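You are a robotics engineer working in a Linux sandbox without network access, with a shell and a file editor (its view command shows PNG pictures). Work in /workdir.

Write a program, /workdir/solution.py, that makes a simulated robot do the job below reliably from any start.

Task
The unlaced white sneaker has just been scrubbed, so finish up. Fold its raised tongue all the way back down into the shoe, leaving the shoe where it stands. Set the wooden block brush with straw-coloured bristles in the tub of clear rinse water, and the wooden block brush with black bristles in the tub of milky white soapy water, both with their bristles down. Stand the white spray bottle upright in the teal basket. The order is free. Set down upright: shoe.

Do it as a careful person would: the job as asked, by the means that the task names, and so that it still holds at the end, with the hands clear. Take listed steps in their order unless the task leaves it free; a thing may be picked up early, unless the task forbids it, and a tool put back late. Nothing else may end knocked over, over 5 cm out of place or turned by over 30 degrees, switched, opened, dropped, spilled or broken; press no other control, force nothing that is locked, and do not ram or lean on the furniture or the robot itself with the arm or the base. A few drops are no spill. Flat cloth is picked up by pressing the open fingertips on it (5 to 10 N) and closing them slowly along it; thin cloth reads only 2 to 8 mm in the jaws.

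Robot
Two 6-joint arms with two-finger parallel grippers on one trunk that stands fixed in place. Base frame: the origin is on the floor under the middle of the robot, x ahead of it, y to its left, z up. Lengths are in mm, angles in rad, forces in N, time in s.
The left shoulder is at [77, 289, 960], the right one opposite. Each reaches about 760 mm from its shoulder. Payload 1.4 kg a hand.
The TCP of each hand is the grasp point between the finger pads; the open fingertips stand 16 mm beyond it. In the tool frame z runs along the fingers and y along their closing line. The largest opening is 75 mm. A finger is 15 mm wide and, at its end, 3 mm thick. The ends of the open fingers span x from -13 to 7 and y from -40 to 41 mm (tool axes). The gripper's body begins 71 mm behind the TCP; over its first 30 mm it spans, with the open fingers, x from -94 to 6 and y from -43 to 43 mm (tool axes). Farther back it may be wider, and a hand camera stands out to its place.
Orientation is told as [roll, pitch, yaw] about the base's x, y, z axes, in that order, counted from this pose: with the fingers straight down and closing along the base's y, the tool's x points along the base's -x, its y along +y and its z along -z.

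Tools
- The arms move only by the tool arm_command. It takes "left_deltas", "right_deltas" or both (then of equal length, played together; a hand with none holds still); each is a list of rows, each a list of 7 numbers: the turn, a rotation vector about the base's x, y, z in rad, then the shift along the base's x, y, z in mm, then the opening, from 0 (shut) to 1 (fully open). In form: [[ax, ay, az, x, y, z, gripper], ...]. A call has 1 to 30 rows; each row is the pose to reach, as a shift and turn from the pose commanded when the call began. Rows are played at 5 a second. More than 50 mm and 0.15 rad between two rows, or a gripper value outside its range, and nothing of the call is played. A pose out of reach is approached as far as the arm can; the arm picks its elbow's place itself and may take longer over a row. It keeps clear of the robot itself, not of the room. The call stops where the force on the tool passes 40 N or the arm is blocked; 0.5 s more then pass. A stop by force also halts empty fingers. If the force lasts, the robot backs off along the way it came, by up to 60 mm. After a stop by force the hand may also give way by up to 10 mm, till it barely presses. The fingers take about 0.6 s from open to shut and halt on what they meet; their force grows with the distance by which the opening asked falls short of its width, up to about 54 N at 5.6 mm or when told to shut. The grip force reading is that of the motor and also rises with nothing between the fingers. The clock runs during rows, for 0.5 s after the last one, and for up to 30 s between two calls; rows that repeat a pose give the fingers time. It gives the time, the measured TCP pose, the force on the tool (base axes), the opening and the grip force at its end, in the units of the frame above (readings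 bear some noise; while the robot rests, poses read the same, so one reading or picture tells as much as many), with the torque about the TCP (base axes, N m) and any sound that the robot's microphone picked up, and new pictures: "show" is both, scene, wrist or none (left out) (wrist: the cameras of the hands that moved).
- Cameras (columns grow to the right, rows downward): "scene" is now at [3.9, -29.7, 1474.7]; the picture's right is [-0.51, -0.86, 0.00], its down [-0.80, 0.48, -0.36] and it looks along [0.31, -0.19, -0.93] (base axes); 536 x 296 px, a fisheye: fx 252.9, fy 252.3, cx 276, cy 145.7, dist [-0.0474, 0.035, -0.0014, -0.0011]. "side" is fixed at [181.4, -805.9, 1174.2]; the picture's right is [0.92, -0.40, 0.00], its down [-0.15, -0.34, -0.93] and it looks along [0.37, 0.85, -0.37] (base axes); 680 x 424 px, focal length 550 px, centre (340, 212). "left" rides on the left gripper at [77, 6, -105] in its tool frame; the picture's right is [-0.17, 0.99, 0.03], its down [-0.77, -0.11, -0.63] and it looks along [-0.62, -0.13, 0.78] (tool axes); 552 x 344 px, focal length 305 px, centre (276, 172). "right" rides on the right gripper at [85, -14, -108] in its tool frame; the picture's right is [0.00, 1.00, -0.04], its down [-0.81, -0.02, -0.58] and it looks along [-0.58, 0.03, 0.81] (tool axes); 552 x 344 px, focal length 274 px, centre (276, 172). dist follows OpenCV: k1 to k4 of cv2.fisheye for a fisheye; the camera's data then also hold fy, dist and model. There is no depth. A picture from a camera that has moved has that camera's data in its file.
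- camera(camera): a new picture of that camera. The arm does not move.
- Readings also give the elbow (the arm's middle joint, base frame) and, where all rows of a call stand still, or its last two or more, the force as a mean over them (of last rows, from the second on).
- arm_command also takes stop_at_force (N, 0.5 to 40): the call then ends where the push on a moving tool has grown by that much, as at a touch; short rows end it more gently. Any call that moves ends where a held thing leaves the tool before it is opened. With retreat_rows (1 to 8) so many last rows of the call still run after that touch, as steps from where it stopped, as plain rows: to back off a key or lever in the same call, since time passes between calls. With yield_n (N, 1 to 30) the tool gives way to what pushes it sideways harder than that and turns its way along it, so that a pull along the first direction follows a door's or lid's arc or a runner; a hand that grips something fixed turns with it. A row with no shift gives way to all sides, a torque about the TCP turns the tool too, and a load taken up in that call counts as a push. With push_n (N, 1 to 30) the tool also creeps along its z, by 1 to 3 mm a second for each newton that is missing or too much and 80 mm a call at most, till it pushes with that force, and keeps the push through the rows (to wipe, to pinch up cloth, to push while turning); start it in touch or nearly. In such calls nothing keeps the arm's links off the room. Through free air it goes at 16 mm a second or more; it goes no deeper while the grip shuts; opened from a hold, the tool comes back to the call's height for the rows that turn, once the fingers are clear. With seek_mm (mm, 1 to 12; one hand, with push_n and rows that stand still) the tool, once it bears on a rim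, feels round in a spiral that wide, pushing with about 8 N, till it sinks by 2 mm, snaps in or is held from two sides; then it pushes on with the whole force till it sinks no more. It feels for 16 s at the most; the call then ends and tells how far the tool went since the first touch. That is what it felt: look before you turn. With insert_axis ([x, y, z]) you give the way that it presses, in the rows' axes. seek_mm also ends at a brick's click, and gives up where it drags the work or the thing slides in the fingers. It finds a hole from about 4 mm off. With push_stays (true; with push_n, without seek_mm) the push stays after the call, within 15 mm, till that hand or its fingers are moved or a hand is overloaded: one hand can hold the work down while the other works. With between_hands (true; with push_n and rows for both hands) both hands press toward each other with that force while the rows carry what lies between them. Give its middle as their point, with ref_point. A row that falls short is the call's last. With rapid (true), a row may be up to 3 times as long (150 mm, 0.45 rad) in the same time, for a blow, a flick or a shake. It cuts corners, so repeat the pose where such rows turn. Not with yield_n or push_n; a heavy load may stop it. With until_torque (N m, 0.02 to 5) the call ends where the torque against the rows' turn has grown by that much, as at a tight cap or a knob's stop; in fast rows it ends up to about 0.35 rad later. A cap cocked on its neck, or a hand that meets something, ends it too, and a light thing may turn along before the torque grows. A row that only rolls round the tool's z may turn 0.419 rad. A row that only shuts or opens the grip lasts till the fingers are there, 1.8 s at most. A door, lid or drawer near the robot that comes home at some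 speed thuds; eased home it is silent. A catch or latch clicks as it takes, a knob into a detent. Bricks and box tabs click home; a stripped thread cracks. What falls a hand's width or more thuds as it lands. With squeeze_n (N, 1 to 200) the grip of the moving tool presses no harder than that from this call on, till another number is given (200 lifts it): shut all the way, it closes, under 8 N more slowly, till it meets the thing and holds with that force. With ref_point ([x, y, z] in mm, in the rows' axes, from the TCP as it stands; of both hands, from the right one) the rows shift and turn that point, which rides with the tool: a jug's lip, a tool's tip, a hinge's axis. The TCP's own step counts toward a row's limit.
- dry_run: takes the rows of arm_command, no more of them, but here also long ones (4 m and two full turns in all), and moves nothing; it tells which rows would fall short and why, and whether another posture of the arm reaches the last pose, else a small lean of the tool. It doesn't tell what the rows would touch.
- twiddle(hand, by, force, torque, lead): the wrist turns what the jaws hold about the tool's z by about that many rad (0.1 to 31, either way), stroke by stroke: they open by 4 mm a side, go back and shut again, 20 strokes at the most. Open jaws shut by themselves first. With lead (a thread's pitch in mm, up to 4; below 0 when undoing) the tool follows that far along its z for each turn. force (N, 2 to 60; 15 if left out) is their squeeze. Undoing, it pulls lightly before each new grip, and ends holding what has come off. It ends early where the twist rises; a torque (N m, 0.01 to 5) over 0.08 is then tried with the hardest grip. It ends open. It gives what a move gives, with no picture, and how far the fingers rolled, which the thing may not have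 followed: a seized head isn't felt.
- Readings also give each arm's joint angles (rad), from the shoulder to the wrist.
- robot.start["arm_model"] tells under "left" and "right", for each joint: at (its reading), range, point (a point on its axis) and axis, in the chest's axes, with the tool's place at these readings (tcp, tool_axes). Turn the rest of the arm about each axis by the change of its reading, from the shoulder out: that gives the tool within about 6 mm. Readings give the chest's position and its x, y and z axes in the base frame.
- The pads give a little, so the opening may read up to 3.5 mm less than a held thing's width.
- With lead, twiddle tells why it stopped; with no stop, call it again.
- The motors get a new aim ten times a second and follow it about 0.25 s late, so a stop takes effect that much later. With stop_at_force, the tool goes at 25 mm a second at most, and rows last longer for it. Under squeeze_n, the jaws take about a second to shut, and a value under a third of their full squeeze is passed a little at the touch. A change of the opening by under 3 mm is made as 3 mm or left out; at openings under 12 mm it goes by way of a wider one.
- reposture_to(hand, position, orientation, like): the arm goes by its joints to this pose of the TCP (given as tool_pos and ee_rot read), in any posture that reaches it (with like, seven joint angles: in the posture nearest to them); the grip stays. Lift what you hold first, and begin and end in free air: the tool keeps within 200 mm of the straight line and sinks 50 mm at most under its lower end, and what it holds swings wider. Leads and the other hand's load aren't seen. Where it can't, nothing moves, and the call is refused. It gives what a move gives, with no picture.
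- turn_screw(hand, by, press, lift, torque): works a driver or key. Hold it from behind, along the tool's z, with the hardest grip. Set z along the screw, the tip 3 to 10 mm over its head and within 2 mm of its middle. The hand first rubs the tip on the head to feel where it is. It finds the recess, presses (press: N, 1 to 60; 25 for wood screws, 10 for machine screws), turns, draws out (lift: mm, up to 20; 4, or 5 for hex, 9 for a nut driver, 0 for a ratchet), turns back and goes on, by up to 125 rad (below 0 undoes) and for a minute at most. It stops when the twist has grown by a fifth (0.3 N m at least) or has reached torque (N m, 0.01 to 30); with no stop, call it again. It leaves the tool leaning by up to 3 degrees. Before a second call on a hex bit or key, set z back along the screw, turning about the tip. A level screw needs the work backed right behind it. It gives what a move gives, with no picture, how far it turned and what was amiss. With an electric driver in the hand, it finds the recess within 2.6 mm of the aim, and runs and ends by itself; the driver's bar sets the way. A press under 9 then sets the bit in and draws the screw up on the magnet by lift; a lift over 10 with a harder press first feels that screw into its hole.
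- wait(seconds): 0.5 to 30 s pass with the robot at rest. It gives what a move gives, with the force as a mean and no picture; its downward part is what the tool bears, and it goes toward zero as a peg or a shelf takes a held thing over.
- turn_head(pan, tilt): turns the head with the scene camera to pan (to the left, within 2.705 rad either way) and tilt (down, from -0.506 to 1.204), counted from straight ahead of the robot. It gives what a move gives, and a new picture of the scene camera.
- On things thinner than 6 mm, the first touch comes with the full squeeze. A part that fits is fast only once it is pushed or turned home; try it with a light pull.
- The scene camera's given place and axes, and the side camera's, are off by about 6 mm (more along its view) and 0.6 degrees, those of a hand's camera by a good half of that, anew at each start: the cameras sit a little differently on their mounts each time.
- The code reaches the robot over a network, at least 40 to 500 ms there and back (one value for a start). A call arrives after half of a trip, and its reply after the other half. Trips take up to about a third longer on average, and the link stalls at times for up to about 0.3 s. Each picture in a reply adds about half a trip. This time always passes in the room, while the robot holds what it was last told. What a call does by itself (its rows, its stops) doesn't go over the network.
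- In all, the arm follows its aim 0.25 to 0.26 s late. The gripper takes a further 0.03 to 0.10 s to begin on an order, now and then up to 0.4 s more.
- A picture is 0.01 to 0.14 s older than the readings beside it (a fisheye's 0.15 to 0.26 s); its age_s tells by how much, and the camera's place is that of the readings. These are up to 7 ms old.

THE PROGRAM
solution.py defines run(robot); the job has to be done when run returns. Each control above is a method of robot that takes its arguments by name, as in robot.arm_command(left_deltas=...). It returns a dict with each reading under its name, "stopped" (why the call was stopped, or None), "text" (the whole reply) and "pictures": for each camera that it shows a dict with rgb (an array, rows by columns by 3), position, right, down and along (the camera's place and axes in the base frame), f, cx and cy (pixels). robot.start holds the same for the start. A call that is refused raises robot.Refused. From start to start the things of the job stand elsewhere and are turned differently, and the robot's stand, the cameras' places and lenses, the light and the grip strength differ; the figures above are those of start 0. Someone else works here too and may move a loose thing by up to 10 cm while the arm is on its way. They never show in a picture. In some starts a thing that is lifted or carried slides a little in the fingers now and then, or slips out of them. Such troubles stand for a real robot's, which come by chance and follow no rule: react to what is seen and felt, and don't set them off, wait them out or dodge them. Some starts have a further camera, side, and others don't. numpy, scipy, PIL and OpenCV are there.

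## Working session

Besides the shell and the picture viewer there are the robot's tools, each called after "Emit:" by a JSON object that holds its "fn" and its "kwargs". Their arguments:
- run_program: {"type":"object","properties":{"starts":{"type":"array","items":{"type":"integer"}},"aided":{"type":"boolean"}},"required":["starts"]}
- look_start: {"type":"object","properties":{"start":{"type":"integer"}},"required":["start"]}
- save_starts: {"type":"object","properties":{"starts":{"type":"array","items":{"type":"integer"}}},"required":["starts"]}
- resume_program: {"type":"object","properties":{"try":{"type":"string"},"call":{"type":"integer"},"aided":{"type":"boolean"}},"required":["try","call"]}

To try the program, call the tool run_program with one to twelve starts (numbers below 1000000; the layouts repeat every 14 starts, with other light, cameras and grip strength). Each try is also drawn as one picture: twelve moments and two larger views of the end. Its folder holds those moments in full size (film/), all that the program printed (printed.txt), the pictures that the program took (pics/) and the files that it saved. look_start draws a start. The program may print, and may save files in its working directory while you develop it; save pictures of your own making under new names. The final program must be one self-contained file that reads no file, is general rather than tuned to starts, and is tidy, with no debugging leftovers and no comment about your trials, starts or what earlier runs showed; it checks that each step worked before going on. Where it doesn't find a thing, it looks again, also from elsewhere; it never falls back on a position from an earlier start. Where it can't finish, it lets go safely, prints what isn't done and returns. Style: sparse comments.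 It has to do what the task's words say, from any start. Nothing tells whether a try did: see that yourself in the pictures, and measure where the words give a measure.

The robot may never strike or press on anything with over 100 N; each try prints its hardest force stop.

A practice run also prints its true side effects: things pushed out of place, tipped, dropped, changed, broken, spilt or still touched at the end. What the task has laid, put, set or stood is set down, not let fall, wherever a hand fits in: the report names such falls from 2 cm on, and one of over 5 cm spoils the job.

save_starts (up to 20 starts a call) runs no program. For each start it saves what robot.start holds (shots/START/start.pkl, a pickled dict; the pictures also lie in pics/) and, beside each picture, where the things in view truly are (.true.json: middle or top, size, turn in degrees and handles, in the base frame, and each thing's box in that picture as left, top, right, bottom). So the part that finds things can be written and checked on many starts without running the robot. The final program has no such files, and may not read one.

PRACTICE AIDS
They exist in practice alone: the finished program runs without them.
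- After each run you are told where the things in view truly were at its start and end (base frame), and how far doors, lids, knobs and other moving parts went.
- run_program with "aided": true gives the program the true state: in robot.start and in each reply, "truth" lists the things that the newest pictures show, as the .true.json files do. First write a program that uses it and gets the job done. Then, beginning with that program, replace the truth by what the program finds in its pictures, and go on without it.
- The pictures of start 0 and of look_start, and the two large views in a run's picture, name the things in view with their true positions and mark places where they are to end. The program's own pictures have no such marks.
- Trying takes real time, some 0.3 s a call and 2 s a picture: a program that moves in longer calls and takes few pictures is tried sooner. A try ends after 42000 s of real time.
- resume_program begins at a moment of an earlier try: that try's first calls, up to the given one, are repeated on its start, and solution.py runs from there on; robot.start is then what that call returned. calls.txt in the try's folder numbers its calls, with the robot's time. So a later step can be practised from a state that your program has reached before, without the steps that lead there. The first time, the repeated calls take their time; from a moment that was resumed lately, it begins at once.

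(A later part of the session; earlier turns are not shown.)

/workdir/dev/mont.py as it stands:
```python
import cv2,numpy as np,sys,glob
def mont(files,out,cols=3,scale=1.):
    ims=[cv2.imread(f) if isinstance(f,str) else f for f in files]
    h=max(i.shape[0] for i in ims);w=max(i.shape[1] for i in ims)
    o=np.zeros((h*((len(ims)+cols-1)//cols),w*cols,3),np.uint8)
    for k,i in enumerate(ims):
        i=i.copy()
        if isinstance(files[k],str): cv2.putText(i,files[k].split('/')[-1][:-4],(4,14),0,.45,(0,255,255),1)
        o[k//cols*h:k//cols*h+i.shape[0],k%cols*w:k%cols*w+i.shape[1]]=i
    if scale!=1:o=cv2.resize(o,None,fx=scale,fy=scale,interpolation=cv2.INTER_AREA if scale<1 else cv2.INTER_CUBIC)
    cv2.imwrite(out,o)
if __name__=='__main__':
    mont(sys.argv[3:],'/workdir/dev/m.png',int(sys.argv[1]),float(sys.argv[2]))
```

View /workdir/dev/end0.png

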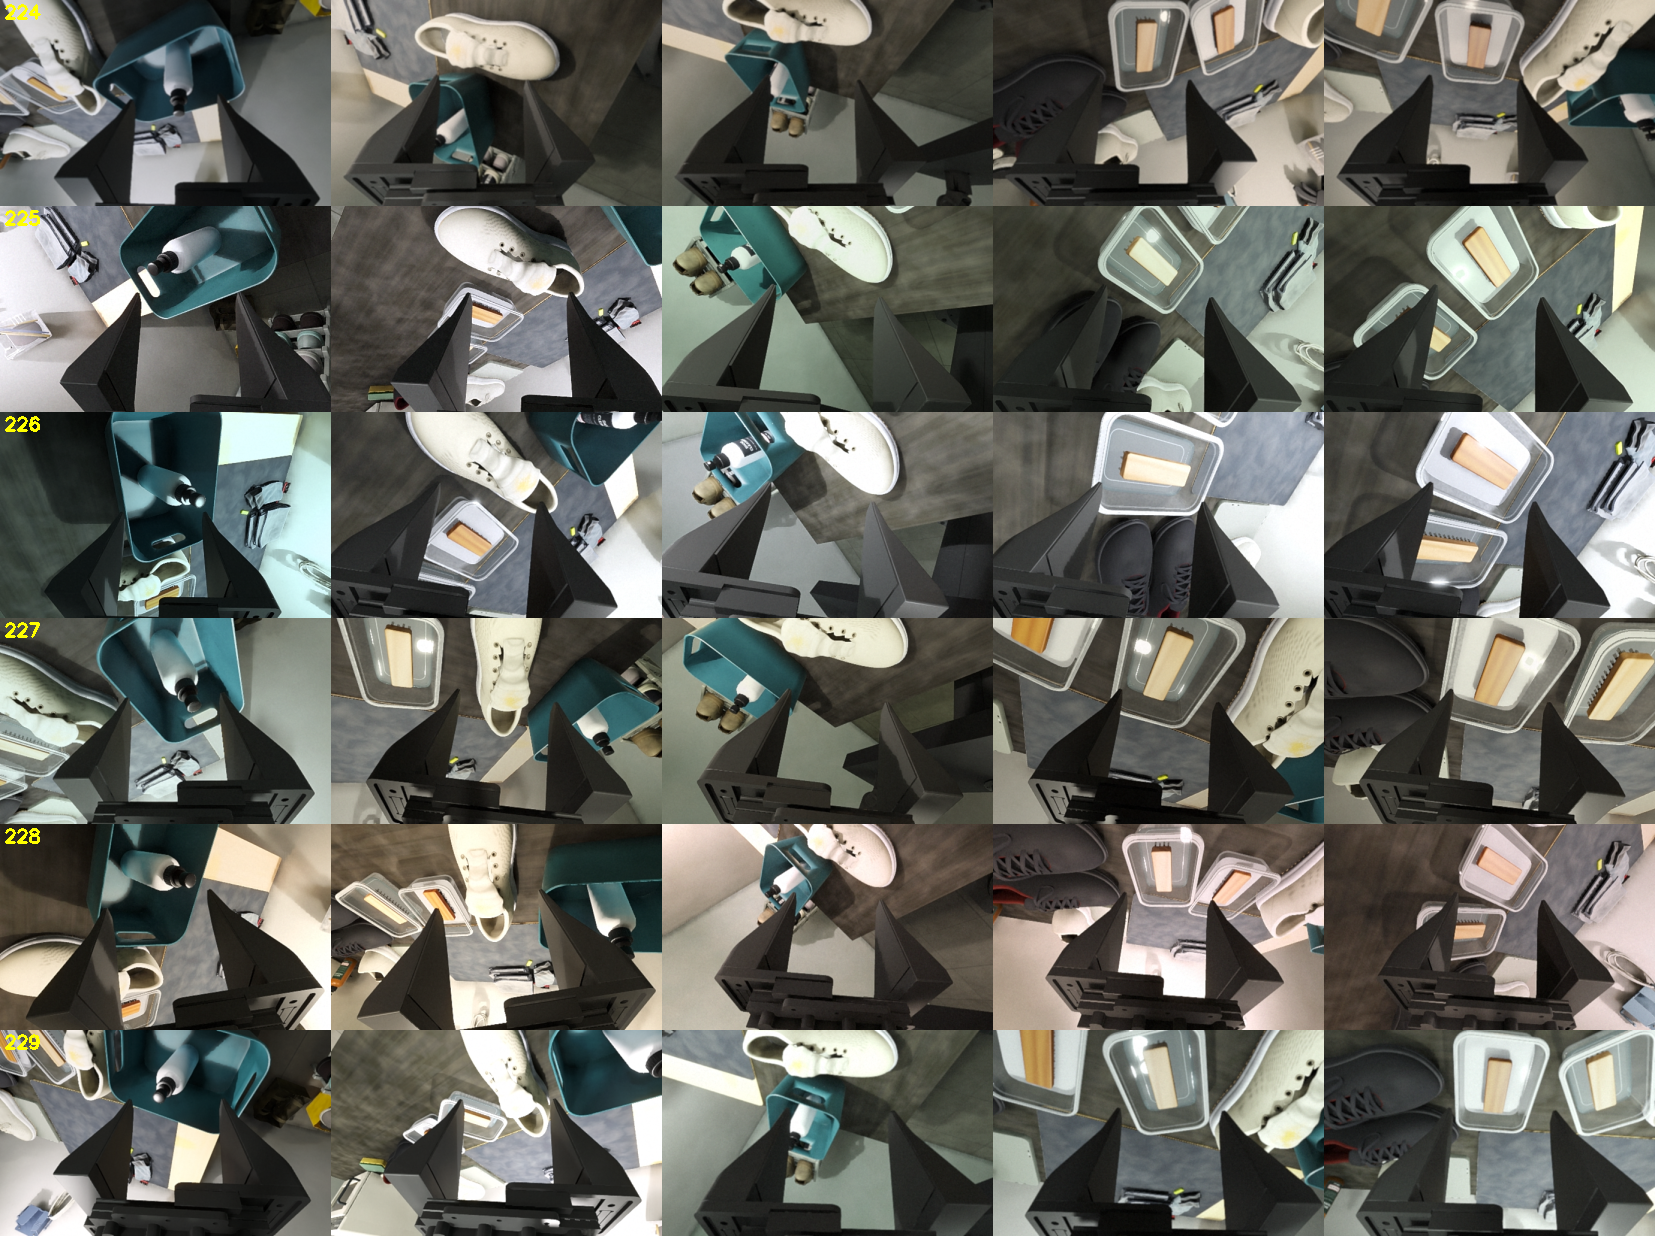

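View /workdir/dev/end1.png

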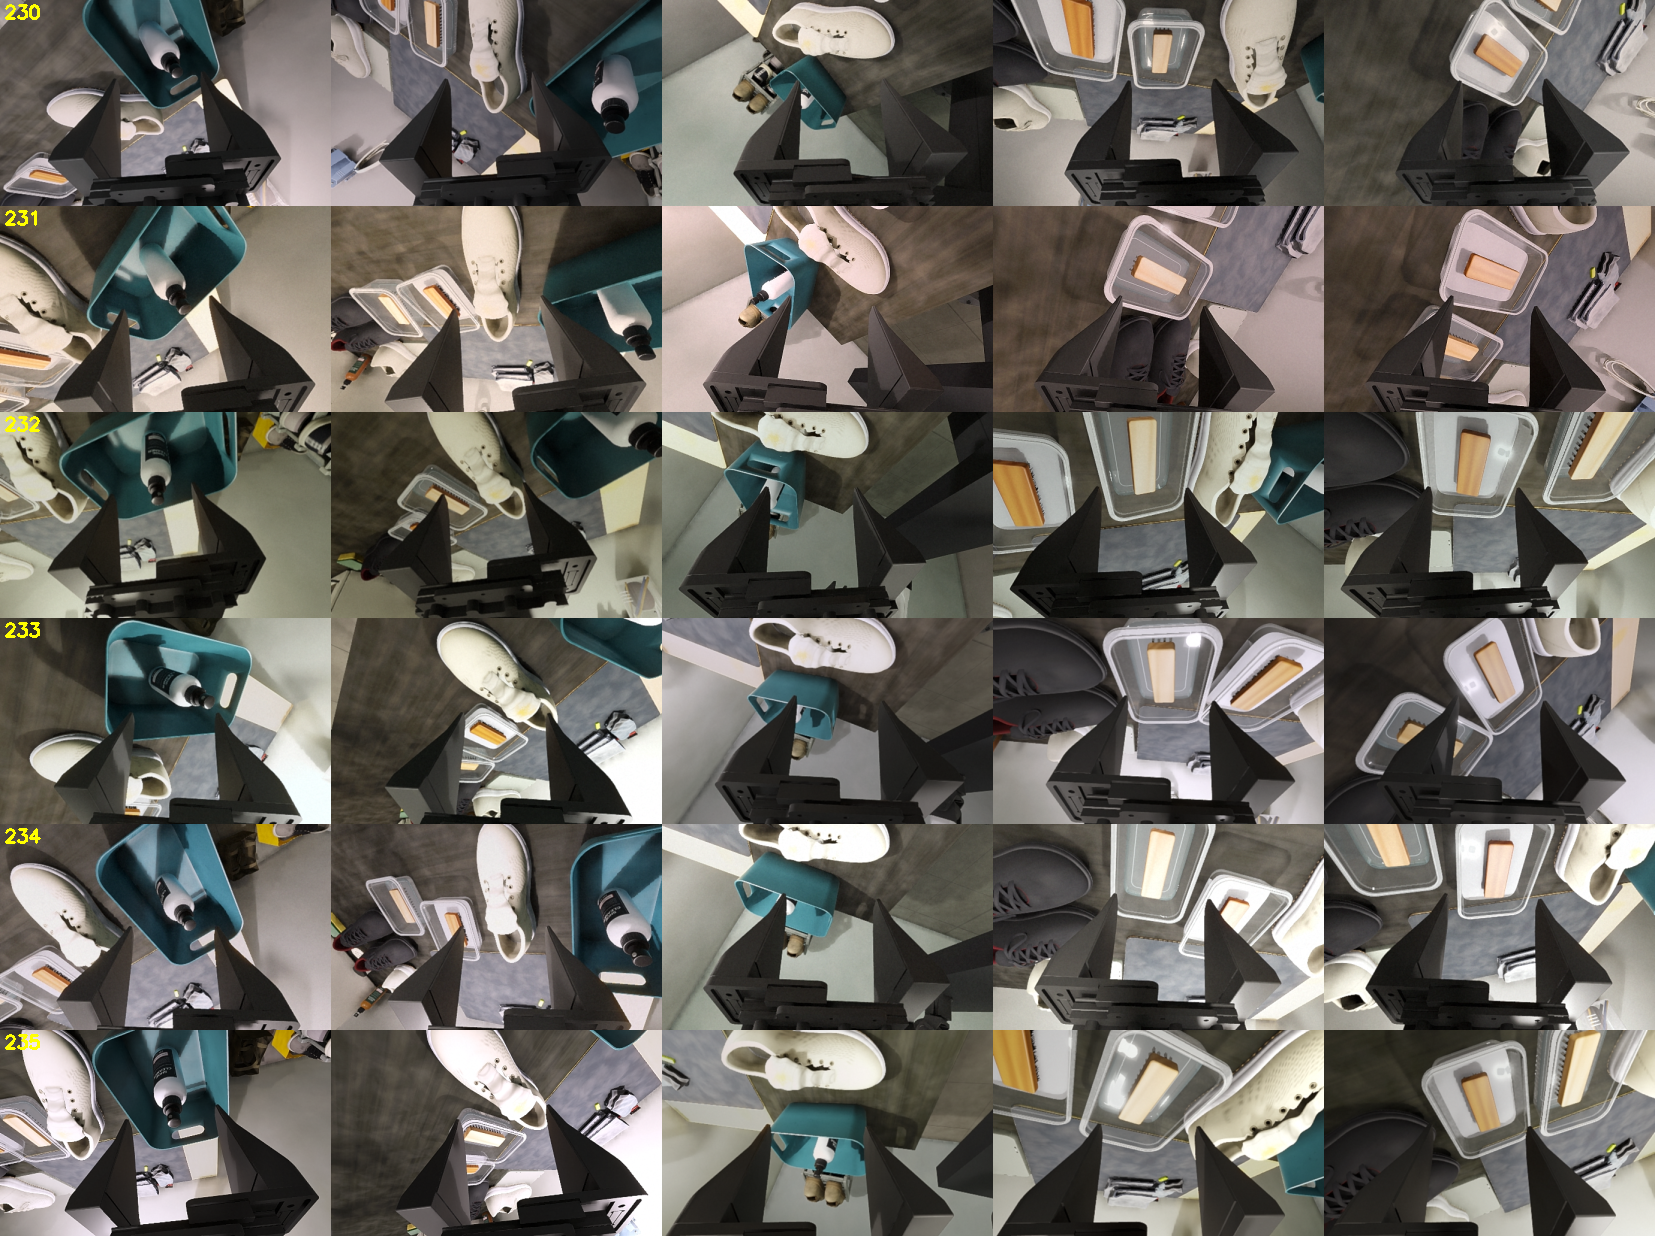

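Emit:
{"fn": "run_program", "kwargs": {"starts": [236,237]}}

```text
start 236: the program ran to its end; ended at 413 s after 180 calls; force stops 0; side effects: none; picture: runs/031_start236/film.png
truly, at the start (base frame, mm): sneaker tongue middle [471.0, 34.0, 798.0], turned to 92.6 degrees (shut 0.0, open 115.0); pale shoe brush middle [378.0, -358.0, 692.0], turned 83.0 degrees; rinse box top [598.0, -244.0, 679.0], turned -98.0 degrees; black bristle brush middle [453.0, -89.0, 692.0], turned -126.0 degrees; suds box top [626.0, -99.0, 679.0], turned -96.0 degrees; shoe cleaner bottle middle [401.0, 282.0, 740.0], turned 104.0 degrees; shoe cleaner spray button middle [401.0, 282.0, 825.0], slid to -0.0 (shut 0.0, open 5.0); shoe cleaner spray top middle [401.0, 282.0, 803.0], turned 104.0 degrees; teal basket middle [563.0, 215.0, 731.0], turned -82.0 degrees; unlaced white sneaker middle [548.0, 35.0, 725.0], turned -179.0 degrees; rinse water box middle [598.0, -244.0, 704.0], turned -98.0 degrees
truly, at the end (base frame, mm): sneaker tongue middle [560.0, 34.0, 767.0], turned to -0.0 degrees (shut 0.0, open 115.0); pale shoe brush middle [603.0, -247.0, 696.0], turned -8.0 degrees; rinse box top [598.0, -244.0, 679.0], turned -98.0 degrees; black bristle brush middle [625.0, -97.0, 697.0], turned 175.0 degrees; suds box top [626.0, -99.0, 679.0], turned -96.0 degrees; shoe cleaner bottle middle [572.0, 214.0, 744.0], turned 93.0 degrees; basket top [563.0, 215.0, 679.0], turned -82.0 degrees
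truly, parts that move: sneaker tongue turns from 0 (shut) to 115 (open) degrees: 92.6 at the start, -0 to 92.6 on the way, -0 at the end; shoe cleaner spray button slides from 0 (shut) to 5 (open) mm: -0 at the start, -0 to -0 on the way, -0 at the end
Setback: stopped in row 5 (left hand): the held thing left the tool; the commanded pose is now the measured one.

start 237: the program ran to its end; ended at 370 s after 161 calls; force stops 0; side effects: none; picture: runs/031_start237/film.png
truly, at the start (base frame, mm): sneaker tongue middle [469.0, 74.0, 891.0], turned to 110.0 degrees (shut 0.0, open 115.0); pale shoe brush middle [498.0, -181.0, 787.0], turned -56.0 degrees; rinse box top [684.0, -206.0, 771.0], turned 96.0 degrees; black bristle brush middle [384.0, 0.0, 784.0], turned -82.0 degrees; suds box top [656.0, -62.0, 771.0], turned 89.0 degrees; shoe cleaner bottle middle [393.0, 284.0, 839.0], turned 128.0 degrees; shoe cleaner spray top middle [393.0, 284.0, 909.0], turned 128.0 degrees; shoe cleaner spray button middle [393.0, 284.0, 933.0], slid to -0.0 (shut 0.0, open 6.0); teal basket middle [556.0, 286.0, 827.0], turned -90.0 degrees; rinse water box middle [684.0, -206.0, 801.0], turned 96.0 degrees; black trainer middle [705.0, -436.0, 821.0], turned 99.0 degrees; soapy water box middle [656.0, -62.0, 797.0], turned 89.0 degrees; unlaced white sneaker middle [572.0, 79.0, 822.0], turned -177.0 degrees; black trainer middle [812.0, -417.0, 821.0], turned 92.0 degrees
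truly, at the end (base frame, mm): sneaker tongue middle [583.0, 80.0, 868.0], turned to -0.0 degrees (shut 0.0, open 115.0); pale shoe brush middle [685.0, -204.0, 791.0], turned 6.0 degrees; rinse box top [684.0, -206.0, 771.0], turned 96.0 degrees; black bristle brush middle [660.0, -58.0, 790.0], turned 180.0 degrees; suds box top [656.0, -62.0, 771.0], turned 89.0 degrees; shoe cleaner bottle middle [562.0, 285.0, 843.0], turned 127.0 degrees; shoe cleaner spray button middle [562.0, 285.0, 937.0], slid to -0.0 (shut 0.0, open 6.0); shoe cleaner spray top middle [562.0, 285.0, 913.0], turned 127.0 degrees
truly, parts that move: sneaker tongue turns from 0 (shut) to 115 (open) degrees: 110 at the start, -0 to 110 on the way, -0 at the end; shoe cleaner spray button slides from 0 (shut) to 6 (open) mm: -0 at the start, -0 to -0 on the way, -0 at the end
```

```bash
cd /workdir && python3 dev/mont.py 10 0.3 $(ls runs/030_start225/pics/*right.png | tail -n +10) $(ls runs/030_start228/pics/*right.png | tail -n +10) && cp dev/m.png dev/slips.png; python3 - <<'E'
import cv2,glob,numpy as np
rows=[]
for s in (236,237):
    f=sorted(glob.glob('runs/031_start%d/pics/*.png'%s))
    ims=[cv2.resize(cv2.imread(p),(331,206),interpolation=cv2.INTER_AREA) for p in f[-5:]]
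    cv2.putText(ims[0],str(s),(4,18),0,.6,(0,255,255),2);rows.append(np.hstack(ims))
cv2.imwrite('dev/end2.png',np.vstack(rows))
E
```

```text
(no output)
```

View /workdir/dev/end2.png

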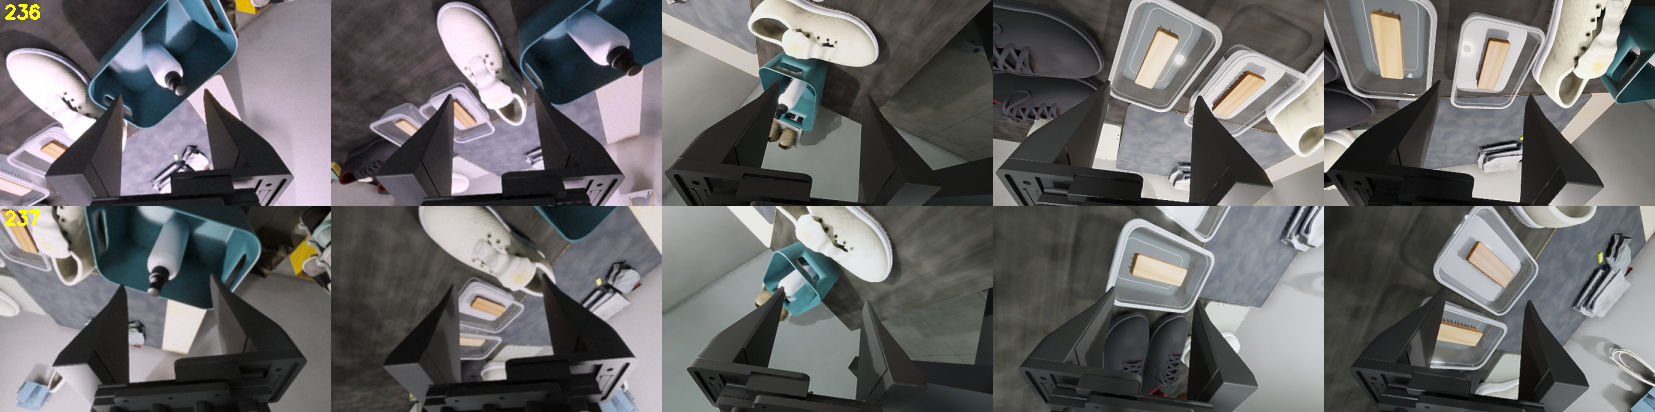

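View /workdir/dev/slips.png

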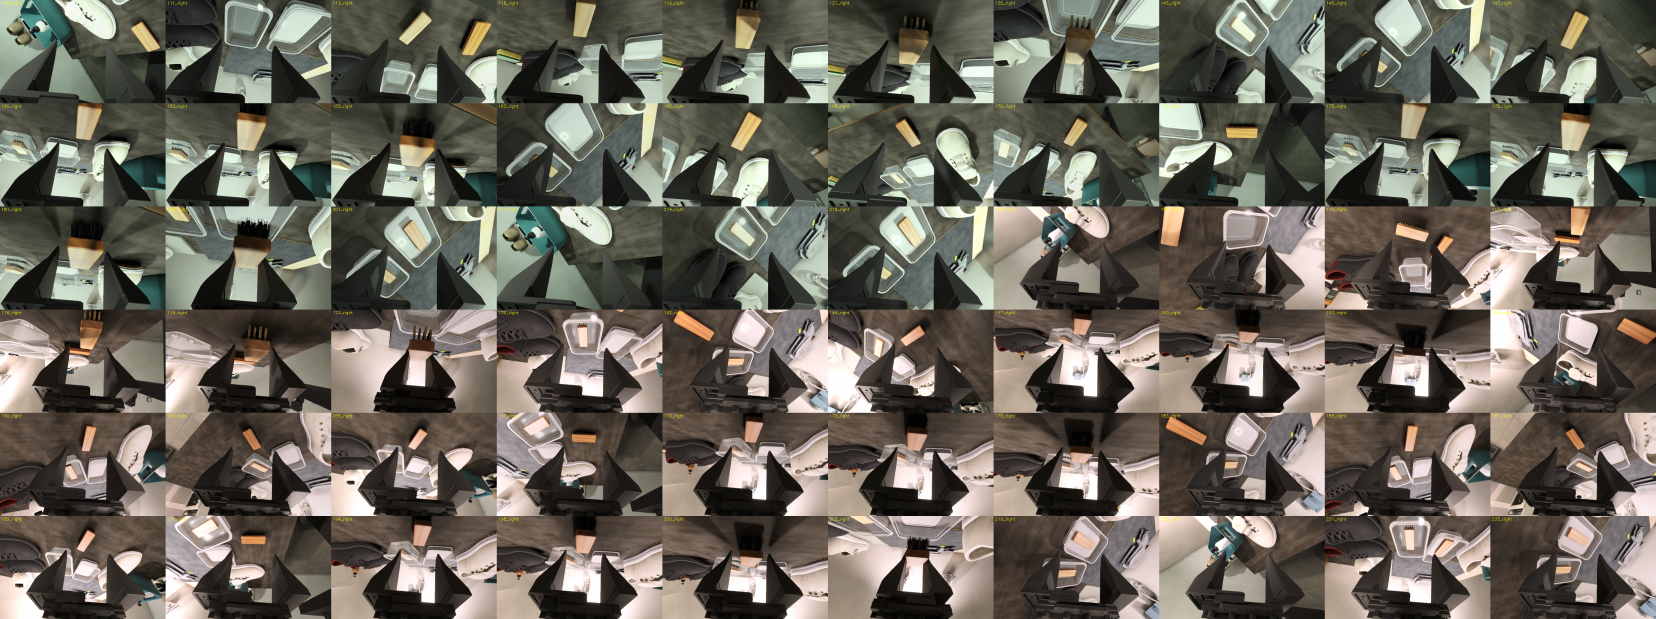

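```bash
cd /workdir && cmp solution.py runs/031_start237/solution.py && cmp solution.py runs/030_start224/solution.py && echo "tested file is the final file"; grep -c "dbg\|open(\|pickle\|truth\|imwrite" solution.py; head -28 solution.py
```

```text
tested file is the final file
0
"""Finish cleaning a sneaker: bottle into the basket, tongue down, brushes into their tubs."""
from contextlib import suppress
from copy import copy
from dataclasses import dataclass, replace
from functools import lru_cache, partial
from itertools import combinations, cycle, product

import cv2
import numpy as np
from scipy.spatial.distance import cdist
from scipy.spatial.transform import Rotation

SIDES = {"left": 1, "right": -1}
OPENING, NEARLY_SHUT = 75.0, 12.0
DOWN = np.diag([-1.0, 1.0, -1.0])
UP = np.array([0.0, 0.0, 1.0])
DEG = np.pi / 180
norm = np.linalg.norm


class Trouble(Exception):
    """A step did not work out."""


class DeadEnd(Trouble):
    """A step did not work out, and repeating it at once would not help."""
```

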